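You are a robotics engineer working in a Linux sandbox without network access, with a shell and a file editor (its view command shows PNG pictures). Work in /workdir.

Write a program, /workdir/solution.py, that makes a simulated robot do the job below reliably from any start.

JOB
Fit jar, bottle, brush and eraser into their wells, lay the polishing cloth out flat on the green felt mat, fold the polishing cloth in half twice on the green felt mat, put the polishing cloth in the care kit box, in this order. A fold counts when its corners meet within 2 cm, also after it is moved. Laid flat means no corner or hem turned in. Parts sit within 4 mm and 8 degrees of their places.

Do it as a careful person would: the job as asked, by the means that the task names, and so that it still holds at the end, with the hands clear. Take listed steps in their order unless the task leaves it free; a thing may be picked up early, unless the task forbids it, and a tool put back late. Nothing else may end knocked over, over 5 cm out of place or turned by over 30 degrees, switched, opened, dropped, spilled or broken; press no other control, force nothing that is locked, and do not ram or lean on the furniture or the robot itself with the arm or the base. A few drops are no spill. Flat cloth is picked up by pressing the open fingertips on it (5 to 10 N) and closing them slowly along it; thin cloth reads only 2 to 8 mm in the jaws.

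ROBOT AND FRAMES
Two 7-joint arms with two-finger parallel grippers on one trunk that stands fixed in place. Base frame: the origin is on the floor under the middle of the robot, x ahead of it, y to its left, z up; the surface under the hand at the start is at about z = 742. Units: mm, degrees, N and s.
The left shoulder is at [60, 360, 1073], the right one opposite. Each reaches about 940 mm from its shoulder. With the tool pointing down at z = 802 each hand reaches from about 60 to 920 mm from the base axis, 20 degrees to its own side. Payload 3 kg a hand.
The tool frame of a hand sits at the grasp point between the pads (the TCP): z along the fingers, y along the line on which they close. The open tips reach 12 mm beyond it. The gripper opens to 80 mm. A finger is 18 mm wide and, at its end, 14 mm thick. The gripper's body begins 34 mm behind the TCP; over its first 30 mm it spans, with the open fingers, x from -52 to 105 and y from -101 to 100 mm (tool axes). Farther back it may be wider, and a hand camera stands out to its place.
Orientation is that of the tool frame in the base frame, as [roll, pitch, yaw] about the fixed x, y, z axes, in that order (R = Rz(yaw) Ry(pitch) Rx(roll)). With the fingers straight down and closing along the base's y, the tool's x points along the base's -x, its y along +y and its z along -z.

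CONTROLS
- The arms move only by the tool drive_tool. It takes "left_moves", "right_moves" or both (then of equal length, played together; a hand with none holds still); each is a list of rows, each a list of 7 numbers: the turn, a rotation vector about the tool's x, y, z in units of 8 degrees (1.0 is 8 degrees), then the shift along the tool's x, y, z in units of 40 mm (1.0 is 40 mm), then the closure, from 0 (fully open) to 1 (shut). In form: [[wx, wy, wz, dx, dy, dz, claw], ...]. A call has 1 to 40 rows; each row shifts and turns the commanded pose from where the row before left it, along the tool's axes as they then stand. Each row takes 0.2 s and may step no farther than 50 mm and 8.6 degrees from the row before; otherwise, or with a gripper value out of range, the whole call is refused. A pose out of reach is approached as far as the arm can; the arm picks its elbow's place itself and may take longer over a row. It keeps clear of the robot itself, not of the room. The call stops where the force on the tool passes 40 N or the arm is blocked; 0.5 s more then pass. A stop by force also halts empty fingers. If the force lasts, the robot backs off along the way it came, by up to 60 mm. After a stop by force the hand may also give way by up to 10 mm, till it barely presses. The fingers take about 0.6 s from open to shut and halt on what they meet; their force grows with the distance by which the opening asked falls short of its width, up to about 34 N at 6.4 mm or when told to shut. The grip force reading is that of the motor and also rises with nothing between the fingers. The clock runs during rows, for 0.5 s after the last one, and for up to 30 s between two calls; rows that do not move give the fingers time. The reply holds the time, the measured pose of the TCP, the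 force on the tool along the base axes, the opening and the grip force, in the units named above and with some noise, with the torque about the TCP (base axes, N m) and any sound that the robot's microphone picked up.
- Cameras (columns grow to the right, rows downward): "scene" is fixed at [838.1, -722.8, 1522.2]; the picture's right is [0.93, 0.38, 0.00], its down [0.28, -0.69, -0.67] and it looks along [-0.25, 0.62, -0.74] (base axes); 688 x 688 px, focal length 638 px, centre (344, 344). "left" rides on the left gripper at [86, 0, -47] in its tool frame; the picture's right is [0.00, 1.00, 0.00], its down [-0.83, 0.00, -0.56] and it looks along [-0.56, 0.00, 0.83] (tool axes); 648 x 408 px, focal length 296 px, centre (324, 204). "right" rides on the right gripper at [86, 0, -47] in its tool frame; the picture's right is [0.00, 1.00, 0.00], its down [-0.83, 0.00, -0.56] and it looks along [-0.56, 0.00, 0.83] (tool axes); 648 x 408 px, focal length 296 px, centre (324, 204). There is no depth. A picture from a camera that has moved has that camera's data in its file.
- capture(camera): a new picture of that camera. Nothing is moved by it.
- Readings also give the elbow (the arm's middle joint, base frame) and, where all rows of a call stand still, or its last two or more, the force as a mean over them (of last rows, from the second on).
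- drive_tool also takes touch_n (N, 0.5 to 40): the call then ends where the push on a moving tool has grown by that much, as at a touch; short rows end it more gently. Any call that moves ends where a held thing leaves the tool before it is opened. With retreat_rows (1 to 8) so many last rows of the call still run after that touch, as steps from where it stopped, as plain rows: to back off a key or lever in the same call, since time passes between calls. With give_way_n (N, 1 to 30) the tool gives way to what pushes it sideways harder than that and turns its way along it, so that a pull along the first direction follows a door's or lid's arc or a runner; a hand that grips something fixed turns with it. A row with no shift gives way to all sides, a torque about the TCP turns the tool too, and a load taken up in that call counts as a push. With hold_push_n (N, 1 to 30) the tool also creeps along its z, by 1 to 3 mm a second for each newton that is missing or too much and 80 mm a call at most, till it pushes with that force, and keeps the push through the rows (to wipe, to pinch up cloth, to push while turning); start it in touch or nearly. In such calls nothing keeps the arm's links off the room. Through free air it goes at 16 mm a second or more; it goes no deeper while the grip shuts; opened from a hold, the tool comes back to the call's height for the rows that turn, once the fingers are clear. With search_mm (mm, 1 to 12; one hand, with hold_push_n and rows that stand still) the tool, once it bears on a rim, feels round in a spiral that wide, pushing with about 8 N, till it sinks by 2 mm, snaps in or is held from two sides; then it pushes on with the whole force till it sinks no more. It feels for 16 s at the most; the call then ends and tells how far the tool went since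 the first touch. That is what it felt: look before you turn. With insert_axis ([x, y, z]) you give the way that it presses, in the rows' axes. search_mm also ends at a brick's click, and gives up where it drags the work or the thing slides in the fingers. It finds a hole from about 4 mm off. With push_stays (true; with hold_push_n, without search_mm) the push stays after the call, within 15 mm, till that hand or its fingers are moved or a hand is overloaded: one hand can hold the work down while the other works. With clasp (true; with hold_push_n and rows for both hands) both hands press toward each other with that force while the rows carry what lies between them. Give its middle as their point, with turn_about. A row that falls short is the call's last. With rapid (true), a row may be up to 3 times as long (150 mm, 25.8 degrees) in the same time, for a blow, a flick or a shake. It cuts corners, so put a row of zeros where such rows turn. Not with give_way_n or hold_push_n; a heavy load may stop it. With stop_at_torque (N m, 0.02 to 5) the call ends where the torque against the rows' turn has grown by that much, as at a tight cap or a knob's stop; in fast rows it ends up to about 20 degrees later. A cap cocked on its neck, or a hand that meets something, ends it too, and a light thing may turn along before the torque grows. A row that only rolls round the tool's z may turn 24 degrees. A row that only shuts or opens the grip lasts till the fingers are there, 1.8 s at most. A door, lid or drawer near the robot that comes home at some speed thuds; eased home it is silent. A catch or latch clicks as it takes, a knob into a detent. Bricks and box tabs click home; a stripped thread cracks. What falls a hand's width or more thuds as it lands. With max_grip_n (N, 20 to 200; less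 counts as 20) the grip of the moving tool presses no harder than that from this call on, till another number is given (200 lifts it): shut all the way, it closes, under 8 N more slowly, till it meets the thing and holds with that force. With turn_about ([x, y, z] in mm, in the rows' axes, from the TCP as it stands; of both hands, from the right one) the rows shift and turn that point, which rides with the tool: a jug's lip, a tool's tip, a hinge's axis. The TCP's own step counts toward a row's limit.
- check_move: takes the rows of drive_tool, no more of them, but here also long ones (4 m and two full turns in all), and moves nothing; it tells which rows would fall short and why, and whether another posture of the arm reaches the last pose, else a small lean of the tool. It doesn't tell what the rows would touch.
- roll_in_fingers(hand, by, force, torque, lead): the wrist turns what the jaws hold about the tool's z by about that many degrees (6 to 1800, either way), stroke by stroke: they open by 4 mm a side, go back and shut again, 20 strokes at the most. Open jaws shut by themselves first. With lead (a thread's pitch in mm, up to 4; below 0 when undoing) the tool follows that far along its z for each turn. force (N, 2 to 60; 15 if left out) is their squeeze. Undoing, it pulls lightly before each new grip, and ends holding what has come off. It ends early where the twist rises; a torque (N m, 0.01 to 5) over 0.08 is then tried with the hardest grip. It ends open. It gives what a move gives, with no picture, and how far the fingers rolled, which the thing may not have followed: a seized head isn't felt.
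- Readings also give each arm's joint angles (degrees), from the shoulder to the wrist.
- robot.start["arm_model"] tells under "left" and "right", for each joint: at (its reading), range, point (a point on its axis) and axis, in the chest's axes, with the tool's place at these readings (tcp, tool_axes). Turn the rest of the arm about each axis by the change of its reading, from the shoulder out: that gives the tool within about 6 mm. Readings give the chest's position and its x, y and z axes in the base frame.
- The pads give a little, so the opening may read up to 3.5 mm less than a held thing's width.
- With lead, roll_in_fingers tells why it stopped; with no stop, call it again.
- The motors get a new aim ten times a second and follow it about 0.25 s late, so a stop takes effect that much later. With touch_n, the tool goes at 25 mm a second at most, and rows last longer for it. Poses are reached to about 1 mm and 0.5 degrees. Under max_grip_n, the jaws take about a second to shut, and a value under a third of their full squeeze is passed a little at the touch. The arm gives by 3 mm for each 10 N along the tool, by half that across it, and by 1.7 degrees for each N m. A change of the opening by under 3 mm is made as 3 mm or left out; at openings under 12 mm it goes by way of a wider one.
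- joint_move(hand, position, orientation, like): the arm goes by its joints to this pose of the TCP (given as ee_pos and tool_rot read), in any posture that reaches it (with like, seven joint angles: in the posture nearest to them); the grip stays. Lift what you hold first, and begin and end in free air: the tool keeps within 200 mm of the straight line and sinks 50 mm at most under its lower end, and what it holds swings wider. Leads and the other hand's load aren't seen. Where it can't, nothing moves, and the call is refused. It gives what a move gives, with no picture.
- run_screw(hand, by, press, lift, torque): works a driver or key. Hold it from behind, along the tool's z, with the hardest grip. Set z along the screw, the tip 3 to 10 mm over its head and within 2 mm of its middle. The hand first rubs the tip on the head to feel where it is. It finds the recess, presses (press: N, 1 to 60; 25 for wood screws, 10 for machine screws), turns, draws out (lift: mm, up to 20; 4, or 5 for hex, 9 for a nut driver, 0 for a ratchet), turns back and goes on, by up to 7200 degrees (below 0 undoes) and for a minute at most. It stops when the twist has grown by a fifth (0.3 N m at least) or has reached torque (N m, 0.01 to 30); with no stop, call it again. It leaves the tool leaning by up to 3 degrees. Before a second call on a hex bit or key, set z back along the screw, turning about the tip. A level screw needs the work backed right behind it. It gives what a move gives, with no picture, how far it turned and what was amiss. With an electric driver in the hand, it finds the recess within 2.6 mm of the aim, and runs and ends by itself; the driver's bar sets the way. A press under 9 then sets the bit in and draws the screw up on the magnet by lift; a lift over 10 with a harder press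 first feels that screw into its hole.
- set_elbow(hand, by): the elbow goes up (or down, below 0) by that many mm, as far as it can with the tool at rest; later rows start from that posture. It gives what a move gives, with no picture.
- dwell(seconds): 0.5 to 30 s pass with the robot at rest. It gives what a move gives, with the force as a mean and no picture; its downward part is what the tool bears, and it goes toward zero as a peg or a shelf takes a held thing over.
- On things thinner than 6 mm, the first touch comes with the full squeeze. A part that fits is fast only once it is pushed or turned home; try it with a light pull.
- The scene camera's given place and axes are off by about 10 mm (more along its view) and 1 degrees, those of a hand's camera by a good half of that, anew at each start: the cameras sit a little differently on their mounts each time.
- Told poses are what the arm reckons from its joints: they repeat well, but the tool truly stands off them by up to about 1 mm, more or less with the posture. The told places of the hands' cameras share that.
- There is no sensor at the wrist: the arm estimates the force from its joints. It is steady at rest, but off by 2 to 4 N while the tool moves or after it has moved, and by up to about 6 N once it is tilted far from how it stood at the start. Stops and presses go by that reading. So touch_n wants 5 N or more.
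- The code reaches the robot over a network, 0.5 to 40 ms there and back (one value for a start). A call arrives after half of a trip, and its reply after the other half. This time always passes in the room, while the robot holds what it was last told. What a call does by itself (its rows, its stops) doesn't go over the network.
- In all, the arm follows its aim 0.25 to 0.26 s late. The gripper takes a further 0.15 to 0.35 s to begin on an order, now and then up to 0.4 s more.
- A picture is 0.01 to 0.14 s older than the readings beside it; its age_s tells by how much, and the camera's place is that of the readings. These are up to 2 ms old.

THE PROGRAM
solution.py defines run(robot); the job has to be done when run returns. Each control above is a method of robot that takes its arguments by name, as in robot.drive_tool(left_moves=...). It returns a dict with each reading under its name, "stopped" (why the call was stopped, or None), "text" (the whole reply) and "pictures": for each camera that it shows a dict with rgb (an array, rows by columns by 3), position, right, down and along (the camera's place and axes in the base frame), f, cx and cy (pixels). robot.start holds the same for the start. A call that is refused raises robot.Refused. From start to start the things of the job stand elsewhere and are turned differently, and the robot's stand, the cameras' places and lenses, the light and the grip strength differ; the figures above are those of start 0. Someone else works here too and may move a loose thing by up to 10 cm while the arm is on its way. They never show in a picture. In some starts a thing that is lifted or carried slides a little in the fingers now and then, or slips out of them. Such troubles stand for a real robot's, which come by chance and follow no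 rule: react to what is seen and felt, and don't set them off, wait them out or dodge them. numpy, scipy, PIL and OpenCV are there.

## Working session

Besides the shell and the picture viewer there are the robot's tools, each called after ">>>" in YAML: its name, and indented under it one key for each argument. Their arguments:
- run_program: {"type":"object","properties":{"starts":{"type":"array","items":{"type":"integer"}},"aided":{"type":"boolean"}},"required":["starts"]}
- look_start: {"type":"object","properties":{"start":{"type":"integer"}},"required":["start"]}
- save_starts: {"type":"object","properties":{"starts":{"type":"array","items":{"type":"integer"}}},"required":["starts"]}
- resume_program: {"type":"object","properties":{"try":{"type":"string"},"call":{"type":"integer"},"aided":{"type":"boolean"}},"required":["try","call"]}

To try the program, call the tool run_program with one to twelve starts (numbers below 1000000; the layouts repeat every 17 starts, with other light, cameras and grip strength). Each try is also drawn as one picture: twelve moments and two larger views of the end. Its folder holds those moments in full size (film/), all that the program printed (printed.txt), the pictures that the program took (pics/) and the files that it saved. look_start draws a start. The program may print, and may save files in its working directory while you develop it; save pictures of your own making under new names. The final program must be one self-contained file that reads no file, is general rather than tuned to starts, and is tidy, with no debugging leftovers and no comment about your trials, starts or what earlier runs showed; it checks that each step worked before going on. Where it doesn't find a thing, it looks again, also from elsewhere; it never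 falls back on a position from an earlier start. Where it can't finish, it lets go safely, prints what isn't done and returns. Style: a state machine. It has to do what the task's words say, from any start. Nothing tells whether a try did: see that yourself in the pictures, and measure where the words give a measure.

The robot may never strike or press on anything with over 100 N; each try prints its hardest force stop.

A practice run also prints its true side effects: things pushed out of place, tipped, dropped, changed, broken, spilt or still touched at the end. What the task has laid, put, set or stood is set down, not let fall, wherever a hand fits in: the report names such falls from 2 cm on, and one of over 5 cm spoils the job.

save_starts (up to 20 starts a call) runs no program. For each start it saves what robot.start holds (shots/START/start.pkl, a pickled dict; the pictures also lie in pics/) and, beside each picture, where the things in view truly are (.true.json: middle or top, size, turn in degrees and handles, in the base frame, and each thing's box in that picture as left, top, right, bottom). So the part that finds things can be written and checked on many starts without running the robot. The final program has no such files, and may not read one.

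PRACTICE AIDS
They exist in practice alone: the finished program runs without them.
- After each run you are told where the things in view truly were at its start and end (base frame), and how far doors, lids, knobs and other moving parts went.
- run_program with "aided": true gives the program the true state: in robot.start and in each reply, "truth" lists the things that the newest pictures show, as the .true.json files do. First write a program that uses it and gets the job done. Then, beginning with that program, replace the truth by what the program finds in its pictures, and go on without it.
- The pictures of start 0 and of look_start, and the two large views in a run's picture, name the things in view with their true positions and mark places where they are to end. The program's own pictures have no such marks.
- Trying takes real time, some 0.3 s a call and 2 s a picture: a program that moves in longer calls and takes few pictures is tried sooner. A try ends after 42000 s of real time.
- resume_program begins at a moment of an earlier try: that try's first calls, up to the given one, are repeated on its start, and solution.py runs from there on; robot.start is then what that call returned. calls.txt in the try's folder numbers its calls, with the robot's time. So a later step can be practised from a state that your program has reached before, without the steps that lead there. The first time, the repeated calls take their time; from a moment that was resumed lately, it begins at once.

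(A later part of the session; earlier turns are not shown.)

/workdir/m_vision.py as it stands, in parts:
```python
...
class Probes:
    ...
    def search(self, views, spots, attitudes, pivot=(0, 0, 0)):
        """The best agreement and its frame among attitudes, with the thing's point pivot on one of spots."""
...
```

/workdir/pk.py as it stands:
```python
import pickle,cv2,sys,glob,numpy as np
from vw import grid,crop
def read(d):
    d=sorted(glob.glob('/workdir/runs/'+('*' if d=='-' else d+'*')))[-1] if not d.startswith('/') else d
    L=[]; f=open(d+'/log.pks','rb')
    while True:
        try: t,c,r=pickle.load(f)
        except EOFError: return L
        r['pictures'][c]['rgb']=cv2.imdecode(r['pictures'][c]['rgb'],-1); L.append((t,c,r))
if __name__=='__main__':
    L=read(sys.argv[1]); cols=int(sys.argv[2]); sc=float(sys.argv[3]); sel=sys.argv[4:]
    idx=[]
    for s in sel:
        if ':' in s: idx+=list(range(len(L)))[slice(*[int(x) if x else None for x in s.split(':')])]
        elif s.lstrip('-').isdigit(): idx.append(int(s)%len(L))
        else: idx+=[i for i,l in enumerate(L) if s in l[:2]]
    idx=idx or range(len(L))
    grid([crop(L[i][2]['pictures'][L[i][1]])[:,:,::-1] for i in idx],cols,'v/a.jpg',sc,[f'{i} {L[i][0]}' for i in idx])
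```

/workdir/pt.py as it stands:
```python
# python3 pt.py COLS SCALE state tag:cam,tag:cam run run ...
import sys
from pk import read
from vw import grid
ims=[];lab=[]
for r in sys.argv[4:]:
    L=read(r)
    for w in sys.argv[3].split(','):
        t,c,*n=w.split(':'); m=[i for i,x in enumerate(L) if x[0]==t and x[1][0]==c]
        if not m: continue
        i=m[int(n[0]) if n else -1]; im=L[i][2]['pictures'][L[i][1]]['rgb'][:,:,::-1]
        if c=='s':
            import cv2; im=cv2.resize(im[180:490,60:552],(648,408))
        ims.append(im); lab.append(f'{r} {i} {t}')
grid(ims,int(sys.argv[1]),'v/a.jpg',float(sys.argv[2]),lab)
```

>>> run_program:
  starts: [233,234,235,236,237,238,239,240,241,242,243,244]
  aided: true

```text
start 233: the program ran to its end; ended at 414 s after 279 calls; force stops 1, the hardest at 52 N; side effects: none; picture: runs/100_start233/film.png
truly, at the start (base frame, mm): shoe cream jar middle [666.0, 25.0, 763.0], turned -87.0 degrees; sole wash bottle middle [520.0, -205.0, 788.0], turned 9.0 degrees; polish brush middle [651.0, -115.0, 760.0], turned 160.0 degrees; suede eraser middle [566.0, -117.0, 758.0], turned -175.0 degrees; polishing cloth middle [714.0, 209.0, 753.0], its own corners [[621.0, 310.0, 744.0], [534.0, 209.0, 743.0], [813.0, 140.0, 743.0], [889.0, 227.0, 749.0]], 39% lying open; green felt mat top [710.0, -65.0, 742.0], turned 90.0 degrees; care kit box top [616.0, -370.0, 746.0], turned -90.0 degrees; care kit box middle [655.0, -370.0, 755.0], turned -90.0 degrees
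truly, at the end (base frame, mm): shoe cream jar middle [758.0, -304.0, 771.0], turned -88.0 degrees; sole wash bottle middle [758.0, -362.0, 796.0], turned 8.0 degrees; polish brush middle [773.0, -427.0, 768.0], turned -90.0 degrees; suede eraser middle [735.0, -428.0, 766.0], turned 90.0 degrees; polishing cloth middle [639.0, -373.0, 751.0], its own corners [[562.0, -284.0, 747.0], [582.0, -304.0, 757.0], [575.0, -300.0, 753.0], [565.0, -297.0, 749.0]], 28% lying open; green felt mat top [710.0, -65.0, 742.0], turned 90.0 degrees; care kit box top [616.0, -370.0, 746.0], turned -90.0 degrees; number one cube middle [580.0, 490.0, 754.0], turned -96.0 degrees; dune style block middle [580.0, 580.0, 754.0], turned -90.0 degrees; harbour style block middle [642.0, 495.0, 754.0], turned -87.0 degrees; number zero cube middle [642.0, 580.0, 754.0], turned -82.0 degrees; care kit box middle [655.0, -370.0, 755.0], turned -90.0 degrees; meadow style block middle [704.0, 580.0, 754.0], turned -88.0 degrees; sale header middle [780.0, 510.0, 781.0], turned -90.0 degrees; header rack middle [780.0, 510.0, 750.0], turned -90.0 degrees
VARIANT 233 path c
smooth_cloth smooth_cloth centre_cloth fold_once fold_twice square_packet take_packet stow_packet check_packet check_parts Done.

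start 234: the program ran to its end; ended at 408 s after 292 calls; force stops 0; side effects: none; picture: runs/100_start234/film.png
truly, at the start (base frame, mm): shoe cream jar middle [706.0, 69.0, 763.0], turned 170.0 degrees; sole wash bottle middle [784.0, -78.0, 788.0], turned -11.0 degrees; polish brush middle [726.0, -147.0, 760.0], turned -179.0 degrees; suede eraser middle [636.0, 81.0, 758.0], turned 128.0 degrees; polishing cloth middle [753.0, 277.0, 753.0], its own corners [[628.0, 332.0, 744.0], [587.0, 206.0, 743.0], [872.0, 253.0, 743.0], [907.0, 364.0, 749.0]], 39% lying open; green felt mat top [760.0, -15.0, 742.0], turned 90.0 degrees; care kit box top [666.0, -320.0, 746.0], turned -90.0 degrees; care kit box middle [705.0, -320.0, 755.0], turned -90.0 degrees; number one cube middle [630.0, 540.0, 754.0], turned -96.0 degrees
truly, at the end (base frame, mm): shoe cream jar middle [807.0, -254.0, 771.0], turned 177.0 degrees; sole wash bottle middle [808.0, -312.0, 796.0], turned -11.0 degrees; polish brush middle [824.0, -376.0, 768.0], turned -90.0 degrees; suede eraser middle [785.0, -377.0, 766.0], turned 91.0 degrees; polishing cloth middle [682.0, -341.0, 755.0], its own corners [[590.0, -283.0, 747.0], [621.0, -290.0, 771.0], [583.0, -289.0, 750.0], [594.0, -289.0, 749.0]], 25% lying open; green felt mat top [760.0, -15.0, 742.0], turned 90.0 degrees; care kit box top [666.0, -320.0, 746.0], turned -90.0 degrees; number one cube middle [630.0, 540.0, 754.0], turned -96.0 degrees; harbour style block middle [692.0, 545.0, 754.0], turned -87.0 degrees; dune style block middle [630.0, 630.0, 754.0], turned -90.0 degrees; number zero cube middle [692.0, 630.0, 754.0], turned -82.0 degrees; care kit box middle [705.0, -320.0, 755.0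], turned -90.0 degrees
VARIANT 234 path a
inspect_part smooth_cloth smooth_cloth centre_cloth fold_once fold_twice square_packet take_packet stow_packet check_packet check_parts Done.

start 235: the program ran to its end; ended at 416 s after 286 calls; force stops 2, the hardest at 53 N; side effects: none; picture: runs/100_start235/film.png
truly, at the start (base frame, mm): shoe cream jar middle [715.0, -62.0, 763.0], turned 164.0 degrees; sole wash bottle middle [607.0, -32.0, 788.0], turned -163.0 degrees; polish brush middle [508.0, -128.0, 760.0], turned 117.0 degrees; suede eraser middle [784.0, -142.0, 758.0], turned -76.0 degrees; polishing cloth middle [694.0, 143.0, 753.0], its own corners [[587.0, 227.0, 744.0], [517.0, 114.0, 743.0], [805.0, 93.0, 743.0], [864.0, 192.0, 750.0]], 39% lying open; green felt mat top [710.0, -115.0, 742.0], turned 90.0 degrees; care kit box top [616.0, -420.0, 746.0], turned -90.0 degrees; care kit box middle [655.0, -420.0, 755.0], turned -90.0 degrees; number one cube middle [580.0, 440.0, 754.0], turned -96.0 degrees; harbour style block middle [642.0, 445.0, 754.0], turned -87.0 degrees; sale header middle [780.0, 460.0, 781.0], turned -90.0 degrees; header rack middle [780.0, 460.0, 750.0], turned -90.0 degrees; dune style block middle [580.0, 530.0, 754.0], turned -90.0 degrees; number zero cube middle [642.0, 530.0, 754.0], turned -82.0 degrees; meadow style block middle [704.0, 530.0, 754.0], turned -88.0 degrees
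truly, at the end (base frame, mm): shoe cream jar middle [756.0, -354.0, 771.0], turned 165.0 degrees; sole wash bottle middle [756.0, -412.0, 796.0], turned -162.0 degrees; polish brush middle [772.0, -478.0, 768.0], turned 90.0 degrees; suede eraser middle [735.0, -478.0, 766.0], turned -90.0 degrees; polishing cloth middle [641.0, -432.0, 754.0], its own corners [[548.0, -376.0, 747.0], [573.0, -372.0, 752.0], [552.0, -376.0, 756.0], [552.0, -384.0, 749.0]], 26% lying open; green felt mat top [710.0, -115.0, 742.0], turned 90.0 degrees; care kit box top [616.0, -421.0, 746.0], turned -90.0 degrees; number one cube middle [580.0, 440.0, 754.0], turned -96.0 degrees; dune style block middle [580.0, 530.0, 754.0], turned -90.0 degrees; harbour style block middle [642.0, 445.0, 754.0], turned -87.0 degrees; number zero cube middle [642.0, 530.0, 754.0], turned -82.0 degrees; care kit box middle [655.0, -421.0, 755.0], turned -90.0 degrees; meadow style block middle [704.0, 530.0, 754.0], turned -88.0 degrees; sale header middle [780.0, 460.0, 781.0], turned -90.0 degrees; header rack middle [780.0, 460.0, 750.0], turned -90.0 degrees
VARIANT 235 path b
inspect_part smooth_cloth smooth_cloth centre_cloth fold_once fold_twice square_packet take_packet stow_packet check_packet check_parts Done.

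start 236: the program ran to its end; ended at 376 s after 264 calls; force stops 1, the hardest at 51 N; side effects: none; picture: runs/100_start236/film.png
truly, at the start (base frame, mm): shoe cream jar middle [718.0, -70.0, 763.0], turned -51.0 degrees; sole wash bottle middle [577.0, 77.0, 788.0], turned -21.0 degrees; polish brush middle [578.0, -12.0, 760.0], turned -5.0 degrees; suede eraser middle [709.0, 53.0, 758.0], turned -177.0 degrees; polishing cloth middle [725.0, 266.0, 753.0], its own corners [[624.0, 358.0, 744.0], [546.0, 250.0, 743.0], [830.0, 207.0, 743.0], [899.0, 296.0, 750.0]], 39% lying open; green felt mat top [710.0, 35.0, 742.0], turned 90.0 degrees; care kit box top [616.0, -270.0, 746.0], turned -90.0 degrees; care kit box middle [655.0, -270.0, 755.0], turned -90.0 degrees; number one cube middle [580.0, 590.0, 754.0], turned -96.0 degrees; harbour style block middle [642.0, 595.0, 754.0], turned -87.0 degrees
truly, at the end (base frame, mm): shoe cream jar middle [757.0, -204.0, 771.0], turned -51.0 degrees; sole wash bottle middle [757.0, -261.0, 796.0], turned -21.0 degrees; polish brush middle [773.0, -328.0, 768.0], turned 90.0 degrees; suede eraser middle [734.0, -328.0, 766.0], turned 90.0 degrees; polishing cloth middle [632.0, -280.0, 751.0], its own corners [[537.0, -209.0, 747.0], [565.0, -218.0, 755.0], [561.0, -220.0, 752.0], [540.0, -220.0, 749.0]], 27% lying open; green felt mat top [710.0, 35.0, 742.0], turned 90.0 degrees; care kit box top [616.0, -270.0, 746.0], turned -90.0 degrees; care kit box middle [655.0, -270.0, 755.0], turned -90.0 degrees
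VARIANT 236 path c
smooth_cloth smooth_cloth centre_cloth fold_once fold_twice square_packet take_packet stow_packet check_packet check_parts Done.

start 237: the program ran to its end; ended at 568 s after 392 calls; force stops 5, the hardest at 61 N; side effects: none; picture: runs/100_start237/film.png
truly, at the start (base frame, mm): shoe cream jar middle [576.0, -161.0, 763.0], turned -24.0 degrees; sole wash bottle middle [564.0, -26.0, 788.0], turned 89.0 degrees; polish brush middle [755.0, -20.0, 760.0], turned 97.0 degrees; suede eraser middle [730.0, -127.0, 758.0], turned -45.0 degrees; polishing cloth middle [741.0, 130.0, 753.0], its own corners [[636.0, 217.0, 744.0], [563.0, 106.0, 743.0], [849.0, 75.0, 743.0], [914.0, 169.0, 750.0]], 39% lying open; green felt mat top [710.0, -65.0, 742.0], turned 90.0 degrees; care kit box top [616.0, -370.0, 746.0], turned -90.0 degrees; care kit box middle [655.0, -370.0, 755.0], turned -90.0 degrees; number one cube middle [580.0, 490.0, 754.0], turned -96.0 degrees; harbour style block middle [642.0, 495.0, 754.0], turned -87.0 degrees; sale header middle [780.0, 510.0, 781.0], turned -90.0 degrees
truly, at the end (base frame, mm): shoe cream jar middle [757.0, -304.0, 771.0], turned -31.0 degrees; sole wash bottle middle [757.0, -361.0, 796.0], turned 89.0 degrees; polish brush middle [772.0, -428.0, 768.0], turned 90.0 degrees; suede eraser middle [735.0, -429.0, 766.0], turned -90.0 degrees; polishing cloth middle [639.0, -410.0, 781.0], its own corners [[612.0, -362.0, 747.0], [603.0, -357.0, 747.0], [586.0, -405.0, 747.0], [624.0, -371.0, 748.0]], 19% lying open; green felt mat top [710.0, -65.0, 742.0], turned 90.0 degrees; care kit box top [616.0, -370.0, 746.0], turned -90.0 degrees; number one cube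 middle [580.0, 490.0, 754.0], turned -96.0 degrees; dune style block middle [580.0, 580.0, 754.0], turned -90.0 degrees; harbour style block middle [642.0, 495.0, 754.0], turned -87.0 degrees; number zero cube middle [642.0, 580.0, 754.0], turned -82.0 degrees; care kit box middle [655.0, -370.0, 755.0], turned -90.0 degrees; meadow style block middle [704.0, 580.0, 754.0], turned -88.0 degrees; sale header middle [780.0, 510.0, 781.0], turned -90.0 degrees; header rack middle [780.0, 510.0, 750.0], turned -90.0 degrees
VARIANT 237 path a
inspect_part smooth_cloth smooth_cloth centre_cloth fold_once fold_twice fold_twice fold_twice fold_twice fold_twice square_packet take_packet stow_packet check_packet Stopped: the cloth does not lie neatly in the box.
Not done: put it in the box.

start 238: the program ran to its end; ended at 548 s after 378 calls; force stops 2, the hardest at 52 N; side effects: none; picture: runs/100_start238/film.png
truly, at the start (base frame, mm): shoe cream jar middle [779.0, 175.0, 763.0], turned 117.0 degrees; sole wash bottle middle [700.0, -106.0, 788.0], turned -44.0 degrees; polish brush middle [730.0, 13.0, 760.0], turned -164.0 degrees; suede eraser middle [550.0, 39.0, 758.0], turned -73.0 degrees; polishing cloth middle [722.0, 337.0, 753.0], its own corners [[606.0, 411.0, 744.0], [550.0, 291.0, 743.0], [836.0, 297.0, 743.0], [887.0, 400.0, 749.0]], 40% lying open; green felt mat top [710.0, 35.0, 742.0], turned 90.0 degrees; care kit box top [616.0, -270.0, 746.0], turned -90.0 degrees; care kit box middle [655.0, -270.0, 755.0], turned -90.0 degrees; number one cube middle [580.0, 590.0, 754.0], turned -96.0 degrees; harbour style block middle [642.0, 595.0, 754.0], turned -87.0 degrees; sale header middle [780.0, 610.0, 781.0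], turned -90.0 degrees
truly, at the end (base frame, mm): shoe cream jar middle [757.0, -204.0, 771.0], turned 88.0 degrees; sole wash bottle middle [757.0, -261.0, 796.0], turned -44.0 degrees; polish brush middle [772.0, -327.0, 768.0], turned -90.0 degrees; suede eraser middle [735.0, -327.0, 766.0], turned -90.0 degrees; polishing cloth middle [633.0, -277.0, 754.0], its own corners [[540.0, -211.0, 747.0], [576.0, -224.0, 752.0], [544.0, -222.0, 751.0], [552.0, -217.0, 749.0]], 25% lying open; green felt mat top [710.0, 35.0, 742.0], turned 90.0 degrees; care kit box top [616.0, -270.0, 746.0], turned -90.0 degrees; number one cube middle [580.0, 590.0, 754.0], turned -96.0 degrees; harbour style block middle [642.0, 595.0, 754.0], turned -87.0 degrees; dune style block middle [580.0, 680.0, 754.0], turned -90.0 degrees; care kit box middle [655.0, -270.0, 755.0], turned -90.0 degrees; number zero cube middle [642.0, 680.0, 754.0], turned -82.0 degrees
VARIANT 238 path b
stand_part inspect_part smooth_cloth smooth_cloth centre_cloth fold_once fold_twice fold_twice fold_twice fold_twice square_packet take_packet stow_packet check_packet check_parts Done.

start 239: the program ran to its end; ended at 608 s after 398 calls; force stops 0; side effects: none; picture: runs/100_start239/film.png
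truly, at the start (base frame, mm): shoe cream jar middle [771.0, 137.0, 763.0], turned 8.0 degrees; sole wash bottle middle [644.0, 92.0, 788.0], turned 176.0 degrees; polish brush middle [727.0, -64.0, 760.0], turned -42.0 degrees; suede eraser middle [636.0, -26.0, 758.0], turned 113.0 degrees; polishing cloth middle [732.0, 288.0, 753.0], its own corners [[635.0, 385.0, 744.0], [553.0, 281.0, 743.0], [834.0, 223.0, 743.0], [907.0, 314.0, 749.0]], 39% lying open; green felt mat top [710.0, 35.0, 742.0], turned 90.0 degrees; care kit box top [616.0, -270.0, 746.0], turned -90.0 degrees; care kit box middle [655.0, -270.0, 755.0], turned -90.0 degrees; number one cube middle [580.0, 590.0, 754.0], turned -96.0 degrees
truly, at the end (base frame, mm): shoe cream jar middle [757.0, -205.0, 771.0], turned -1.0 degrees; sole wash bottle middle [758.0, -261.0, 796.0], turned 176.0 degrees; polish brush middle [773.0, -328.0, 768.0], turned -90.0 degrees; suede eraser middle [735.0, -329.0, 766.0], turned 90.0 degrees; polishing cloth middle [635.0, -280.0, 754.0], its own corners [[554.0, -189.0, 747.0], [568.0, -226.0, 759.0], [562.0, -226.0, 754.0], [557.0, -200.0, 749.0]], 27% lying open; green felt mat top [710.0, 35.0, 742.0], turned 90.0 degrees; care kit box top [616.0, -270.0, 746.0], turned -90.0 degrees; number one cube middle [580.0, 590.0, 754.0], turned -96.0 degrees; harbour style block middle [642.0, 595.0, 754.0], turned -87.0 degrees; dune style block middle [580.0, 680.0, 754.0], turned -90.0 degrees; care kit box middle [655.0, -270.0, 755.0], turned -90.0 degrees; number zero cube middle [642.0, 680.0, 754.0], turned -82.0 degrees
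VARIANT 239 path c
stand_part inspect_part smooth_cloth smooth_cloth centre_cloth fold_once fold_twice fold_twice fold_twice fold_twice fold_twice fold_twice square_packet take_packet stow_packet check_packet check_parts Done.

start 240: the program ran to its end; ended at 428 s after 285 calls; force stops 0; side effects: none; picture: runs/100_start240/film.png
truly, at the start (base frame, mm): shoe cream jar middle [651.0, -90.0, 763.0], turned 116.0 degrees; sole wash bottle middle [700.0, 81.0, 788.0], turned -176.0 degrees; polish brush middle [536.0, -148.0, 760.0], turned -88.0 degrees; suede eraser middle [670.0, -206.0, 758.0], turned -46.0 degrees; polishing cloth middle [694.0, 240.0, 753.0], its own corners [[586.0, 324.0, 744.0], [517.0, 210.0, 743.0], [804.0, 189.0, 743.0], [865.0, 286.0, 746.0]], 40% lying open; green felt mat top [710.0, -65.0, 742.0], turned 90.0 degrees; care kit box top [616.0, -370.0, 746.0], turned -90.0 degrees; care kit box middle [655.0, -370.0, 755.0], turned -90.0 degrees
truly, at the end (base frame, mm): shoe cream jar middle [758.0, -304.0, 771.0], turned 116.0 degrees; sole wash bottle middle [758.0, -362.0, 796.0], turned -176.0 degrees; polish brush middle [774.0, -427.0, 768.0], turned -90.0 degrees; suede eraser middle [736.0, -427.0, 766.0], turned 90.0 degrees; polishing cloth middle [637.0, -382.0, 751.0], its own corners [[557.0, -309.0, 747.0], [565.0, -313.0, 758.0], [561.0, -316.0, 759.0], [560.0, -316.0, 749.0]], 26% lying open; green felt mat top [710.0, -65.0, 742.0], turned 90.0 degrees; care kit box top [616.0, -370.0, 746.0], turned -90.0 degrees; harbour style block middle [642.0, 495.0, 754.0], turned -87.0 degrees; care kit box middle [655.0, -370.0, 755.0], turned -90.0 degrees; sale header middle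 [780.0, 510.0, 781.0], turned -90.0 degrees
VARIANT 240 path a
smooth_cloth smooth_cloth centre_cloth fold_once fold_twice square_packet take_packet stow_packet check_packet check_parts Done.

start 241: the program ran to its end; ended at 372 s after 263 calls; force stops 0; side effects: none; picture: runs/100_start241/film.png
truly, at the start (base frame, mm): shoe cream jar middle [721.0, 160.0, 763.0], turned -170.0 degrees; sole wash bottle middle [563.0, -6.0, 788.0], turned 32.0 degrees; polish brush middle [727.0, 20.0, 760.0], turned -111.0 degrees; suede eraser middle [626.0, 75.0, 758.0], turned 134.0 degrees; polishing cloth middle [722.0, 270.0, 753.0], its own corners [[614.0, 352.0, 744.0], [546.0, 240.0, 743.0], [833.0, 219.0, 743.0], [892.0, 317.0, 747.0]], 38% lying open; green felt mat top [710.0, 35.0, 742.0], turned 90.0 degrees; care kit box top [616.0, -270.0, 746.0], turned -90.0 degrees; care kit box middle [655.0, -270.0, 755.0], turned -90.0 degrees
truly, at the end (base frame, mm): shoe cream jar middle [756.0, -204.0, 771.0], turned -169.0 degrees; sole wash bottle middle [757.0, -261.0, 796.0], turned 32.0 degrees; polish brush middle [774.0, -328.0, 768.0], turned -90.0 degrees; suede eraser middle [734.0, -327.0, 766.0], turned 90.0 degrees; polishing cloth middle [630.0, -270.0, 750.0], its own corners [[543.0, -194.0, 747.0], [554.0, -214.0, 753.0], [548.0, -211.0, 752.0], [545.0, -207.0, 749.0]], 28% lying open; green felt mat top [710.0, 35.0, 742.0], turned 90.0 degrees; care kit box top [616.0, -270.0, 746.0], turned -90.0 degrees; number one cube middle [580.0, 590.0, 754.0], turned -96.0 degrees; harbour style block middle [642.0, 595.0, 754.0], turned -87.0 degrees; care kit box middle [655.0, -270.0, 755.0], turned -90.0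 degrees
VARIANT 241 path b
smooth_cloth smooth_cloth centre_cloth fold_once fold_twice square_packet take_packet stow_packet check_packet check_parts Done.

start 242: the program ran to its end; ended at 481 s after 338 calls; force stops 1, the hardest at 54 N; side effects: none; picture: runs/100_start242/film.png
truly, at the start (base frame, mm): shoe cream jar middle [574.0, 50.0, 763.0], turned 173.0 degrees; sole wash bottle middle [753.0, 34.0, 788.0], turned 107.0 degrees; polish brush middle [727.0, -106.0, 760.0], turned 113.0 degrees; suede eraser middle [575.0, -182.0, 758.0], turned 45.0 degrees; polishing cloth middle [705.0, 216.0, 753.0], its own corners [[593.0, 294.0, 744.0], [530.0, 177.0, 743.0], [818.0, 170.0, 743.0], [873.0, 269.0, 750.0]], 38% lying open; green felt mat top [710.0, -65.0, 742.0], turned 90.0 degrees; care kit box top [616.0, -370.0, 746.0], turned -90.0 degrees; care kit box middle [655.0, -370.0, 755.0], turned -90.0 degrees; number one cube middle [580.0, 490.0, 754.0], turned -96.0 degrees; harbour style block middle [642.0, 495.0, 754.0], turned -87.0 degrees
truly, at the end (base frame, mm): shoe cream jar middle [758.0, -303.0, 771.0], turned 165.0 degrees; sole wash bottle middle [759.0, -361.0, 796.0], turned 107.0 degrees; polish brush middle [774.0, -428.0, 768.0], turned 89.0 degrees; suede eraser middle [737.0, -427.0, 766.0], turned 90.0 degrees; polishing cloth middle [636.0, -376.0, 753.0], its own corners [[548.0, -308.0, 747.0], [563.0, -311.0, 758.0], [558.0, -311.0, 759.0], [553.0, -318.0, 749.0]], 26% lying open; green felt mat top [710.0, -65.0, 742.0], turned 90.0 degrees; care kit box top [618.0, -368.0, 746.0], turned -90.0 degrees; harbour style block middle [642.0, 495.0, 754.0], turned -87.0 degrees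; care kit box middle [657.0, -368.0, 755.0], turned -90.0 degrees
VARIANT 242 path c
inspect_part smooth_cloth smooth_cloth centre_cloth fold_once fold_twice square_packet take_packet stow_packet check_packet check_parts Done.

start 243: the program ran to its end; ended at 481 s after 345 calls; force stops 0; side effects: none; picture: runs/100_start243/film.png
truly, at the start (base frame, mm): shoe cream jar middle [588.0, 87.0, 763.0], turned 40.0 degrees; sole wash bottle middle [768.0, -9.0, 788.0], turned -25.0 degrees; polish brush middle [497.0, -53.0, 760.0], turned 88.0 degrees; suede eraser middle [638.0, 172.0, 758.0], turned -173.0 degrees; polishing cloth middle [704.0, 322.0, 753.0], its own corners [[604.0, 415.0, 744.0], [526.0, 306.0, 743.0], [809.0, 261.0, 743.0], [877.0, 353.0, 747.0]], 39% lying open; green felt mat top [710.0, 35.0, 742.0], turned 90.0 degrees; care kit box top [616.0, -270.0, 746.0], turned -90.0 degrees; care kit box middle [655.0, -270.0, 755.0], turned -90.0 degrees; number one cube middle [580.0, 590.0, 754.0], turned -96.0 degrees; harbour style block middle [642.0, 595.0, 754.0], turned -87.0 degrees; sale header middle [780.0, 610.0, 781.0], turned -90.0 degrees
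truly, at the end (base frame, mm): shoe cream jar middle [759.0, -204.0, 771.0], turned 36.0 degrees; sole wash bottle middle [759.0, -261.0, 796.0], turned -25.0 degrees; polish brush middle [774.0, -327.0, 768.0], turned 89.0 degrees; suede eraser middle [736.0, -327.0, 766.0], turned 90.0 degrees; polishing cloth middle [631.0, -273.0, 751.0], its own corners [[549.0, -202.0, 747.0], [554.0, -210.0, 756.0], [551.0, -211.0, 750.0], [553.0, -208.0, 749.0]], 26% lying open; green felt mat top [710.0, 35.0, 742.0], turned 90.0 degrees; care kit box top [618.0, -268.0, 746.0], turned -91.0 degrees; care kit box middle [657.0, -268.0, 755.0], turned -91.0 degrees
VARIANT 243 path a
stand_part inspect_part inspect_part smooth_cloth smooth_cloth centre_cloth fold_once fold_twice square_packet take_packet stow_packet check_packet check_parts Done.

start 244: the program ran to its end; ended at 514 s after 350 calls; force stops 0; side effects: none; picture: runs/100_start244/film.png
truly, at the start (base frame, mm): shoe cream jar middle [612.0, 60.0, 763.0], turned 175.0 degrees; sole wash bottle middle [605.0, -69.0, 788.0], turned 27.0 degrees; polish brush middle [724.0, -10.0, 760.0], turned 103.0 degrees; suede eraser middle [579.0, -191.0, 758.0], turned 137.0 degrees; polishing cloth middle [695.0, 201.0, 753.0], its own corners [[602.0, 300.0, 744.0], [516.0, 198.0, 743.0], [795.0, 133.0, 743.0], [871.0, 219.0, 750.0]], 39% lying open; green felt mat top [710.0, -65.0, 742.0], turned 90.0 degrees; care kit box top [616.0, -370.0, 746.0], turned -90.0 degrees; care kit box middle [655.0, -370.0, 755.0], turned -90.0 degrees; number one cube middle [580.0, 490.0, 754.0], turned -96.0 degrees; harbour style block middle [642.0, 495.0, 754.0], turned -87.0 degrees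; sale header middle [780.0, 510.0, 781.0], turned -90.0 degrees; header rack middle [780.0, 510.0, 750.0], turned -90.0 degrees; dune style block middle [580.0, 580.0, 754.0], turned -90.0 degrees; number zero cube middle [642.0, 580.0, 754.0], turned -82.0 degrees; meadow style block middle [704.0, 580.0, 754.0], turned -88.0 degrees
truly, at the end (base frame, mm): shoe cream jar middle [761.0, -303.0, 771.0], turned 174.0 degrees; sole wash bottle middle [760.0, -362.0, 796.0], turned 16.0 degrees; polish brush middle [774.0, -427.0, 768.0], turned 89.0 degrees; suede eraser middle [736.0, -426.0, 766.0], turned -91.0 degrees; polishing cloth middle [632.0, -373.0, 751.0], its own corners [[550.0, -302.0, 747.0], [561.0, -312.0, 759.0], [553.0, -308.0, 750.0], [551.0, -309.0, 749.0]], 26% lying open; green felt mat top [710.0, -65.0, 742.0], turned 90.0 degrees; care kit box top [619.0, -366.0, 746.0], turned -91.0 degrees; number one cube middle [580.0, 490.0, 754.0], turned -96.0 degrees; dune style block middle [580.0, 580.0, 754.0], turned -90.0 degrees; harbour style block middle [642.0, 495.0, 754.0], turned -87.0 degrees; number zero cube middle [642.0, 580.0, 754.0], turned -82.0 degrees; care kit box middle [658.0, -367.0, 755.0], turned -91.0 degrees; meadow style block middle [704.0, 580.0, 754.0], turned -88.0 degrees; sale header middle [780.0, 510.0, 781.0], turned -90.0 degrees; header rack middle [780.0, 510.0, 750.0], turned -90.0 degrees
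VARIANT 244 path b
stand_part inspect_part search_part inspect_part smooth_cloth smooth_cloth centre_cloth fold_once fold_twice square_packet take_packet stow_packet check_packet check_parts Done.
```

```bash
cd /workdir && cat > hs.py <<'E'
import sys,glob,re,numpy as np
for d in sorted(glob.glob('/workdir/runs/'+sys.argv[1]+'*')):
    out=[]
    for l in open(d+'/trace.txt'):
        m=re.match(r'   @ (H\d) (\[\[.*?\]\])',l)
        if m:
            C=np.array(eval(m[2])); out.append('%s %+d,%+d z%d'%(m[1],C[3,1]-C[0,1],C[2,1]-C[1,1],C[:,2].min()-742))
    print(d[-3:],' | '.join(out))
E
python3 hs.py 100; python3 sk3.py 100 | cut -c1-110; python3 fs.py 100 mid
```

```text
233 H0 +1,+3 z9 | H1 +3,+3 z9 | H2 +3,+3 z34 | H3 +3,+3 z34 | H4 +2,+3 z34
234 H0 +7,+2 z9 | H1 +7,+2 z8 | H2 +5,+1 z33 | H3 +6,+2 z33 | H4 +6,+1 z33
235 H0 +2,-2 z9 | H1 +3,-3 z8 | H2 +2,-2 z33 | H3 +3,-3 z33 | H4 +3,-3 z33
236 H0 +7,+5 z9 | H1 +7,+5 z8 | H2 +7,+5 z33 | H3 +7,+6 z33 | H4 +7,+5 z32
237 H0 +5,+1 z9 | H1 +5,+2 z8 | H2 +5,+2 z33 | H3 +5,+2 z33 | H4 +5,+2 z33
238 H0 +3,+1 z8 | H1 +4,+1 z8 | H2 +3,+1 z33 | H3 +3,+1 z33 | H4 +4,+1 z33
239 H0 +7,+4 z9 | H1 +8,+3 z8 | H2 +8,+5 z33 | H3 +8,+3 z33 | H4 +8,+4 z33
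240 H0 +5,+3 z9 | H1 +6,+3 z8 | H2 +6,+3 z33 | H3 +6,+3 z33 | H4 +6,+3 z33
241 H0 +7,+5 z9 | H1 +7,+5 z8 | H2 +6,+5 z33 | H3 +7,+5 z33 | H4 +7,+5 z33
242 H0 +3,+0 z9 | H1 +3,+0 z8 | H2 +3,+1 z33 | H3 +3,+1 z33 | H4 +3,+0 z33
243 H0 +7,+3 z10 | H1 +7,+5 z8 | H2 +7,+4 z34 | H3 +7,+4 z34 | H4 +7,+6 z33
244 H0 +2,+4 z8 | H1 +3,+4 z8 | H2 +2,+4 z32 | H3 +3,+4 z32 | H4 +3,+4 z32
100_start233 flat dy L,R +12 +8 len 296 305 | strip along L,R +4 +2 out +5 +2 sm 2 
100_start234 flat dy L,R +16 +10 len 292 303 | strip along L,R +5 +4 out +5 +2 sm 2 
100_start235 flat dy L,R +15 +9 len 300 303 | strip along L,R +8 +4 out +1 +6 sm 2 
100_start236 flat dy L,R +17 +11 len 293 305 | strip along L,R +7 +5 out +5 +2 sm 2 
100_start237 flat dy L,R +15 +11 len 292 307 | strip along L,R +6 +3 out +5 +2 sm 2 
100_start238 flat dy L,R +16 +11 len 292 305 | strip along L,R +4 +2 out +6 +1 sm 2 
100_start239 flat dy L,R +18 +12 len 289 302 | strip along L,R +6 +5 out +7 +2 sm 2 
100_start240 flat dy L,R +16 +10 len 293 303 | strip along L,R +4 +2 out +7 +1 sm 2 
100_start241 flat dy L,R +16 +12 len 290 303 | strip along L,R +6 +4 out +5 +3 sm 2 
100_start242 flat dy L,R +14 +10 len 293 304 | strip along L,R +5 +4 out +6 +2 sm 2 
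100_start243 flat dy L,R +16 +11 len 293 303 | strip along L,R +8 +5 out +6 +2 sm 2 
100_start244 flat dy L,R +13 +7 len 294 304 | strip along L,R +1 +1 out +7 +1 sm 2 
[ 15.4  10.  292.8 303.8   5.3   3.4   5.4   2.2] [1.6 1.5 2.6 1.3 1.8 1.3 1.6 1.3]
[[ 0.48  0.62  0.09  0.15]
 [ 0.52  0.67  0.24 -0.04]
 [ 0.15 -0.18 -0.73  0.59]
 [-0.18 -0.38 -0.06 -0.27]]
233  path c
   strip   c0 667,256 | 0,-304,2 2,-302,3 5,4,3  
      ! fold_twice n=8 {'max_grip_n': 200} stopped in row 3 (right hand): the force on the tool passed its limit at 52 N (the rea
   Dlift   c0 666,249 | -3,-249,33 -2,-250,38 5,4,3  o [6.0
   over    c0 665,266 | 4,-52,10 5,-52,13 4,5,3 M57 
   risen   c0 664,268 | 4,-14,17 10,-6,5 5,5,3 M23 
   after   c0 665,279 | 7,-11,13 10,-6,5 5,5,3 M18 
   take_   c0 688,24 | -1,-10,13 3,-5,5 -1,2,2 M16 
   check   c0 562,-284 | 20,-20,15 13,-16,11 3,-13,7 M30 
234  path a
   strip   c0 702,266 | 4,-301,2 6,-297,3 5,6,3  
   Dlift   c0 700,267 | -3,-253,34 6,-255,37 4,6,2  o [4.9
   over    c0 701,261 | -3,-32,11 6,-33,13 3,1,7 M35 
   risen   c0 699,264 | -15,-25,26 2,-9,24 4,3,4 M40 
   after   c0 698,268 | -12,-51,10 -8,21,5 4,4,2 M72 
   take_   c0 731,69 | -13,-53,18 -1,8,2 1,0,3 M64 
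   check   c0 590,-283 | 31,-7,29 -7,-6,8 4,-6,7 M43 
235  path b
   strip   c0 667,245 | -5,-302,2 1,-298,3 1,8,1  
      ! fold_twice n=8 {'max_grip_n': 200} stopped in row 4 (right hand): the force on the tool passed its limit at 53 N (the rea
      ! fold_twice n=4 {'max_grip_n': 200} stopped in row 2 (right hand): the force on the tool passed its limit at 48 N (the rea
   Dlift   c0 663,240 | -4,-246,36 4,-248,38 2,7,1  o [5.5
   over    c0 660,246 | 3,-37,10 11,-40,12 2,7,1 M49 
   risen   c0 659,248 | -1,-4,20 13,8,4 2,8,3 M24 
   after   c0 657,260 | 1,1,13 13,8,4 1,8,3 M16 
   take_   c0 679,-30 | 2,-2,10 10,6,6 2,7,3 M12 
   check   c0 548,-376 | 25,4,10 4,0,14 4,-8,7 M25 
236  path c
   strip   c0 658,255 | 7,-303,2 9,-298,3 5,7,1  
      ! fold_twice n=8 {'max_grip_n': 200} stopped in row 7 (right hand): the force on the tool passed its limit at 51 N (the rea
   Dlift   c0 660,248 | 3,-248,33 2,-249,39 6,7,2  o [5.1
   over    c0 653,273 | 10,-59,9 9,-59,14 4,8,1 M68 
   risen   c0 653,273 | 6,-19,14 6,-11,7 4,8,1 M30 
   after   c0 655,285 | 6,-18,13 6,-12,6 6,7,2 M27 
   take_   c0 685,126 | -1,-19,12 -3,-13,8 -1,5,1 M26 
   check   c0 537,-209 | 28,-9,13 24,-11,10 3,-11,7 M30 
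237  path a
   strip   c0 669,254 | 1,-304,4 3,-301,5 5,6,2  
   Dlift   c0 668,252 | -24,-261,24 3,-253,36 5,6,2  o [3.8
   strip   c0 669,251 | -33,-288,1 -1,-284,3 5,6,2  
      ! fold_twice n=8 {'max_grip_n': 200} stopped in row 5 (right hand): the force on the tool passed its limit at 42 N (the rea
   Dlift   c0 667,244 | -29,-242,25 -1,-234,35 5,5,2  o [3.5
   strip   c0 663,239 | -15,-263,1 3,-268,9 5,4,2  
      ! fold_twice n=8 {'max_grip_n': 200} stopped in row 4 (right hand): the force on the tool passed its limit at 53 N (the rea
      ! fold_twice n=4 {'max_grip_n': 200} stopped in row 3 (right hand): the force on the tool passed its limit at 52 N (the rea
   Dlift   c0 658,237 | -31,-245,29 -2,-232,38 5,4,2  o [2.8
   strip   c0 649,227 | -11,-259,1 13,-262,1 3,4,3  
      ! fold_twice n=8 {'max_grip_n': 200} stopped in row 7 (right hand): the force on the tool passed its limit at 61 N (the rea
   Dlift   c0 644,225 | -25,-233,30 12,-227,35 2,3,3  o [4.2
   strip   c0 644,225 | -27,-242,1 19,-270,1 2,3,3  
      ! fold_twice n=8 {'max_grip_n': 200} stopped in row 6 (right hand): the force on the tool passed its limit at 54 N (the rea
   Dlift   c0 644,225 | -27,-232,32 14,-231,36 2,3,2  o [4.5
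   over    c0 638,230 | -27,-49,9 14,-42,11 3,0,3 M57 
   risen   c0 638,231 | -28,-43,18 6,4,27 3,2,2 M58 
   after   c0 633,245 | 4,0,16 8,15,4 4,2,3 M19 
   take_   c0 680,15 | 4,2,14 5,18,1 1,3,2 M20 
238  path b
   strip   c0 666,255 | -5,-305,3 -4,-303,4 6,4,2  
      ! fold_twice n=8 {'max_grip_n': 200} stopped in row 8 (right hand): the force on the tool passed its limit at 52 N (the rea
   Dlift   c0 663,249 | -34,-285,13 -4,-250,39 6,4,2  o [2.6
   strip   c0 663,249 | -21,-298,7 -6,-285,4 6,4,2  
      ! fold_twice n=8 {'max_grip_n': 200} stopped in row 7 (right hand): the force on the tool passed its limit at 51 N (the rea
   Dlift   c0 660,248 | -16,-248,47 -4,-247,40 5,4,3  o [3.3
   strip   c0 660,248 | -23,-282,3 -4,-286,1 4,4,3  
   Dlift   c0 660,249 | -22,-239,42 -4,-239,37 5,3,3  o [4.0
   strip   c0 660,249 | -22,-276,7 0,-276,1 5,3,3  
   Dlift   c0 659,248 | -21,-235,49 1,-236,37 4,3,2  o [4.6
   over    c0 661,252 | -20,-37,23 2,-38,10 6,1,5 M49 
   risen   c0 664,252 | -19,-4,9 4,22,1 6,2,2 M35 
   after   c0 659,264 | -22,-12,6 -1,22,2 6,2,3 M40 
   take_   c0 684,115 | -20,-11,6 0,22,5 2,1,3 M38 
   check   c0 540,-211 | 36,-13,10 4,-11,9 12,-6,7 M38 
239  path c
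   strip   c0 658,255 | 10,-304,2 12,-299,3 7,6,3  
   Dlift   c0 658,251 | 4,-250,35 6,-255,69 8,6,3  o [3.4
   strip   c0 658,251 | 3,-280,1 5,-291,22 8,6,3  
   Dlift   c0 657,247 | 4,-250,36 10,-252,70 7,6,2  o [3.4
   strip   c0 657,248 | 3,-276,1 10,-288,22 8,7,3  
   Dlift   c0 658,247 | 2,-251,36 8,-253,70 7,5,3  o [3.4
   strip   c0 658,247 | 1,-279,2 6,-290,21 7,5,3  
   Dlift   c0 661,245 | -3,-252,35 1,-252,68 7,4,3  o [3.4
   strip   c0 661,245 | -4,-278,1 -4,-288,23 7,4,4  
   Dlift   c0 663,243 | -8,-246,35 -5,-247,69 8,4,3  o [3.4
   strip   c0 663,243 | -10,-294,1 -11,-293,3 8,4,3  
   Dlift   c0 665,240 | -12,-243,34 -11,-243,38 8,4,3  o [7.0
   over    c0 692,239 | -33,-41,10 -31,-41,12 8,1,3 M59 
   risen   c0 693,239 | -38,-5,18 -27,5,8 8,1,2 M49 
   after   c0 690,254 | -30,-1,14 -24,5,13 8,2,2 M39 
   take_   c0 693,123 | -36,-6,16 -32,0,15 -1,2,1 M39 
   check   c0 554,-189 | 14,-37,17 8,-37,12 3,-11,7 M41 
240  path a
   strip   c0 665,257 | 5,-304,2 6,-302,3 7,4,2  
   Dlift   c0 665,253 | 3,-254,34 6,-254,39 7,5,2  o [8.0
   over    c0 665,253 | 7,-39,9 10,-39,13 6,6,3 M46 
   risen   c0 665,253 | 6,3,16 10,12,12 6,6,3 M19 
   after   c0 664,268 | 9,4,11 10,11,4 6,6,3 M15 
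   take_   c0 678,16 | 6,4,8 7,9,7 5,6,3 M12 
   check   c0 557,-309 | 8,-4,16 4,-7,17 3,-7,7 M14 
241  path b
   strip   c0 661,255 | 9,-302,2 12,-298,3 5,6,2  
   Dlift   c0 664,250 | 1,-250,35 4,-250,41 5,6,2  o [6.8
   over    c0 665,253 | -1,-39,9 1,-39,15 6,6,3 M46 
   risen   c0 665,253 | -9,2,20 -2,5,20 6,7,2 M23 
   after   c0 663,268 | -5,7,12 0,10,4 6,7,2 M14 
   take_   c0 688,124 | -5,2,8 -2,2,7 -1,2,2 M8 
   check   c0 543,-194 | 11,-20,11 5,-17,10 2,-13,7 M23 
242  path c
   strip   c0 653,266 | 4,-301,3 5,-297,3 5,6,2  
      ! fold_twice n=8 {'max_grip_n': 200} stopped in row 4 (right hand): the force on the tool passed its limit at 54 N (the rea
   Dlift   c0 647,261 | 4,-248,33 9,-249,40 5,6,2  o [5.3
   over    c0 648,273 | 4,-47,10 9,-47,15 5,6,2 M54 
   risen   c0 650,273 | -4,-1,13 8,2,5 5,6,3 M15 
   after   c0 647,285 | -1,0,12 10,2,5 5,7,3 M13 
   take_   c0 684,21 | -4,-3,13 6,-4,11 -1,4,2 M13 
   check   c0 548,-308 | 15,-3,16 10,-3,17 5,-10,7 M18 
243  path a
   strip   c0 660,255 | 4,-302,2 6,-297,3 6,8,2  
   Dlift   c0 662,250 | -2,-251,33 2,-251,39 6,7,2  o [5.5
   over    c0 662,250 | 1,-36,9 5,-36,13 6,6,2 M43 
   risen   c0 662,250 | -3,8,14 8,12,11 7,7,2 M17 
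   after   c0 662,263 | 3,9,14 7,13,4 6,8,2 M16 
   take_   c0 678,117 | 3,8,11 5,8,4 4,6,3 M13 
   check   c0 549,-202 | 5,-8,14 2,-9,8 4,-6,7 M13 
244  path b
   strip   c0 670,259 | -7,-306,1 -6,-305,2 7,1,3  
   Dlift   c0 674,254 | -19,-253,33 -10,-254,39 7,3,3  o [4.9
   over    c0 678,258 | -9,-44,10 -1,-44,15 7,3,3 M50 
   risen   c0 679,258 | -8,-5,14 6,2,7 7,2,3 M19 
   after   c0 672,279 | -2,-1,15 7,4,4 8,3,3 M16 
   take_   c0 688,24 | -8,-3,14 -2,1,7 -3,3,2 M15 
   check   c0 550,-302 | 11,-10,17 3,-6,8 1,-7,7 M19 
```

```bash
cd /workdir && cat > sc.py <<'E'
# first scoop of each try: where L's TCP stood relative to B's corner, forces, outcome
import sys,glob,re,numpy as np
for r in sys.argv[1:]:
  for d in sorted(glob.glob('/workdir/runs/'+r+'*')):
    cur=None;on=False;prev=None;done=False;info=None
    for l in open(d+'/trace.txt'):
        if l.startswith('== fold_twice'): on=True
        m=re.match(r'\s+truth polishing cloth (\[\[.*\]\])(.*)',l)
        if m and not info: cur=np.array(eval(m[1]))
        if on and l.startswith('#') and '| l' in l:
            g=re.search(r'\| l (\[.*?\]) (\[.*?\]) F(\[.*?\]) o([\d.]+).*\| r (\[.*?\]) (\[.*?\]) F(\[.*?\]) o([\d.]+)',l)
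            if g and 'max_grip_n\': 200' in l and not info:
                P=eval(prev[1]); Q=eval(prev[5])
                info='L-c1 %+.0f,%+.0f z%.1f F%.0f rot%s| c2-c1 %+d,%+d | R z%.1f F%.0f | after: L F%s o%s R F%s'%(P[0]-cur[1,0],P[1]-cur[1,1],P[2],eval(prev[3])[2],eval(prev[2])[0],*(cur[2]-cur[1])[:2],Q[2],eval(prev[7])[2],np.round(eval(g[3])).astype(int).tolist(),g[4],np.round(eval(g[7])).astype(int).tolist())
            if g: prev=g
        if on and l.startswith('   @ Dlift'):
            C=np.array(eval(re.search(r'\[\[.*?\]\]',l)[0])); ok='MISS' if C[1,2]<772 else 'ride' if C[2,2]>795 else 'ok'
            print(d[-3:],ok.ljust(4),info,re.search(r' o \[([\d.]+)',l)[1]); break
E
python3 sc.py 094 100
```

```text
173 ok   L-c1 -13,+18 z757.7 F15 rot-177.7| c2-c1 +0,+5 | R z758.3 F12 | after: L F[1, -5, 13] o15.6 R F[-2, -1, 10] 6.5
174 MISS L-c1 -12,+18 z758.4 F16 rot-177.4| c2-c1 +3,+8 | R z758.8 F14 | after: L F[0, 1, 1] o16.7 R F[0, -1, 4] 15.1
175 ok   L-c1 -13,+18 z758.0 F8 rot-177.0| c2-c1 +1,+2 | R z758.6 F11 | after: L F[-2, 1, 1] o15.0 R F[0, -1, 2] 7.0
176 ok   L-c1 -12,+17 z756.7 F13 rot-177.4| c2-c1 +2,+3 | R z758.2 F13 | after: L F[-1, 1, 1] o15.2 R F[0, -1, 2] 5.1
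177 ok   L-c1 -11,+18 z757.7 F17 rot-177.6| c2-c1 +2,+7 | R z758.9 F9 | after: L F[0, -1, 3] o16.1 R F[0, -2, 1] 6.2
179 ok   L-c1 -12,+18 z757.6 F17 rot-177.4| c2-c1 +2,+2 | R z758.6 F12 | after: L F[-2, -2, 13] o14.7 R F[1, -8, 10] 6.1
180 MISS L-c1 -5,+18 z757.3 F17 rot-177.5| c2-c1 +10,+8 | R z759.1 F11 | after: L F[-2, -4, 13] o16.3 R F[1, -4, 11] 2.6
181 MISS L-c1 -14,+16 z757.2 F15 rot-177.5| c2-c1 +2,+5 | R z758.3 F8 | after: L F[1, 1, 2] o16.1 R F[0, -2, 0] 14.6
182 ride L-c1 -12,+18 z757.7 F19 rot-177.3| c2-c1 +2,+6 | R z758.4 F13 | after: L F[1, 0, 4] o14.8 R F[-2, 1, 1] 2.7
183 ok   L-c1 -11,+16 z757.4 F13 rot-177.4| c2-c1 +2,+4 | R z757.9 F16 | after: L F[1, 0, 1] o17.0 R F[-1, -2, 3] 6.1
184 ok   L-c1 -11,+20 z757.7 F18 rot-177.4| c2-c1 +3,+5 | R z758.7 F10 | after: L F[0, 0, 2] o14.6 R F[0, -2, 4] 5.8
233 ok   L-c1 -9,+17 z757.5 F14 rot-177.5| c2-c1 +2,+2 | R z757.9 F15 | after: L F[0, 2, 1] o42.2 R F[-1, -2, -1] 6.0
234 ok   L-c1 -10,+19 z756.8 F11 rot-177.0| c2-c1 +2,+4 | R z757.9 F17 | after: L F[0, -2, 1] o15.8 R F[0, 1, 2] 4.9
235 ok   L-c1 -8,+18 z757.2 F11 rot-177.4| c2-c1 +6,+4 | R z758.2 F14 | after: L F[2, 0, 0] o33.0 R F[-1, -1, 2] 5.5
236 ok   L-c1 -11,+18 z757.8 F15 rot-177.4| c2-c1 +2,+5 | R z758.3 F13 | after: L F[-1, -2, 0] o17.8 R F[-1, 1, 2] 5.1
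237 MISS L-c1 -10,+18 z757.7 F15 rot-177.4| c2-c1 +2,+3 | R z758.4 F11 | after: L F[-2, 0, 1] o15.0 R F[2, 0, -3] 3.8
238 MISS L-c1 -10,+19 z756.9 F10 rot-177.2| c2-c1 +1,+2 | R z757.9 F15 | after: L F[-3, 0, 2] o14.2 R F[-1, 2, 2] 2.6
239 ride L-c1 -10,+18 z757.7 F14 rot-177.5| c2-c1 +2,+5 | R z758.1 F16 | after: L F[-1, 1, 2] o16.1 R F[0, -1, 1] 3.4
240 ok   L-c1 -10,+18 z757.2 F12 rot-177.5| c2-c1 +1,+2 | R z757.8 F15 | after: L F[0, 0, 0] o15.0 R F[1, -1, 2] 8.0
241 ok   L-c1 -10,+18 z757.4 F15 rot-177.4| c2-c1 +3,+4 | R z759.0 F14 | after: L F[-1, -1, 2] o15.1 R F[-1, 2, 4] 6.8
242 ok   L-c1 -12,+16 z757.6 F13 rot-177.4| c2-c1 +1,+4 | R z757.9 F17 | after: L F[-1, 1, 0] o32.7 R F[1, -1, 1] 5.3
243 ok   L-c1 -11,+16 z757.5 F12 rot-177.4| c2-c1 +2,+5 | R z758.1 F13 | after: L F[-1, -3, 10] o14.2 R F[-3, -4, 14] 5.5
244 ok   L-c1 -11,+18 z757.4 F13 rot-177.4| c2-c1 +1,+1 | R z758.4 F15 | after: L F[0, -3, 13] o15.1 R F[-1, -10, 16] 4.9
```

```bash
cd /workdir && python3 pt.py 4 0.75 Dlift:l:0,mid:l:0,over:l:0,risen:l:0 100_start240 100_start234 100_start238 100_start239
```

```text
(no output)
```

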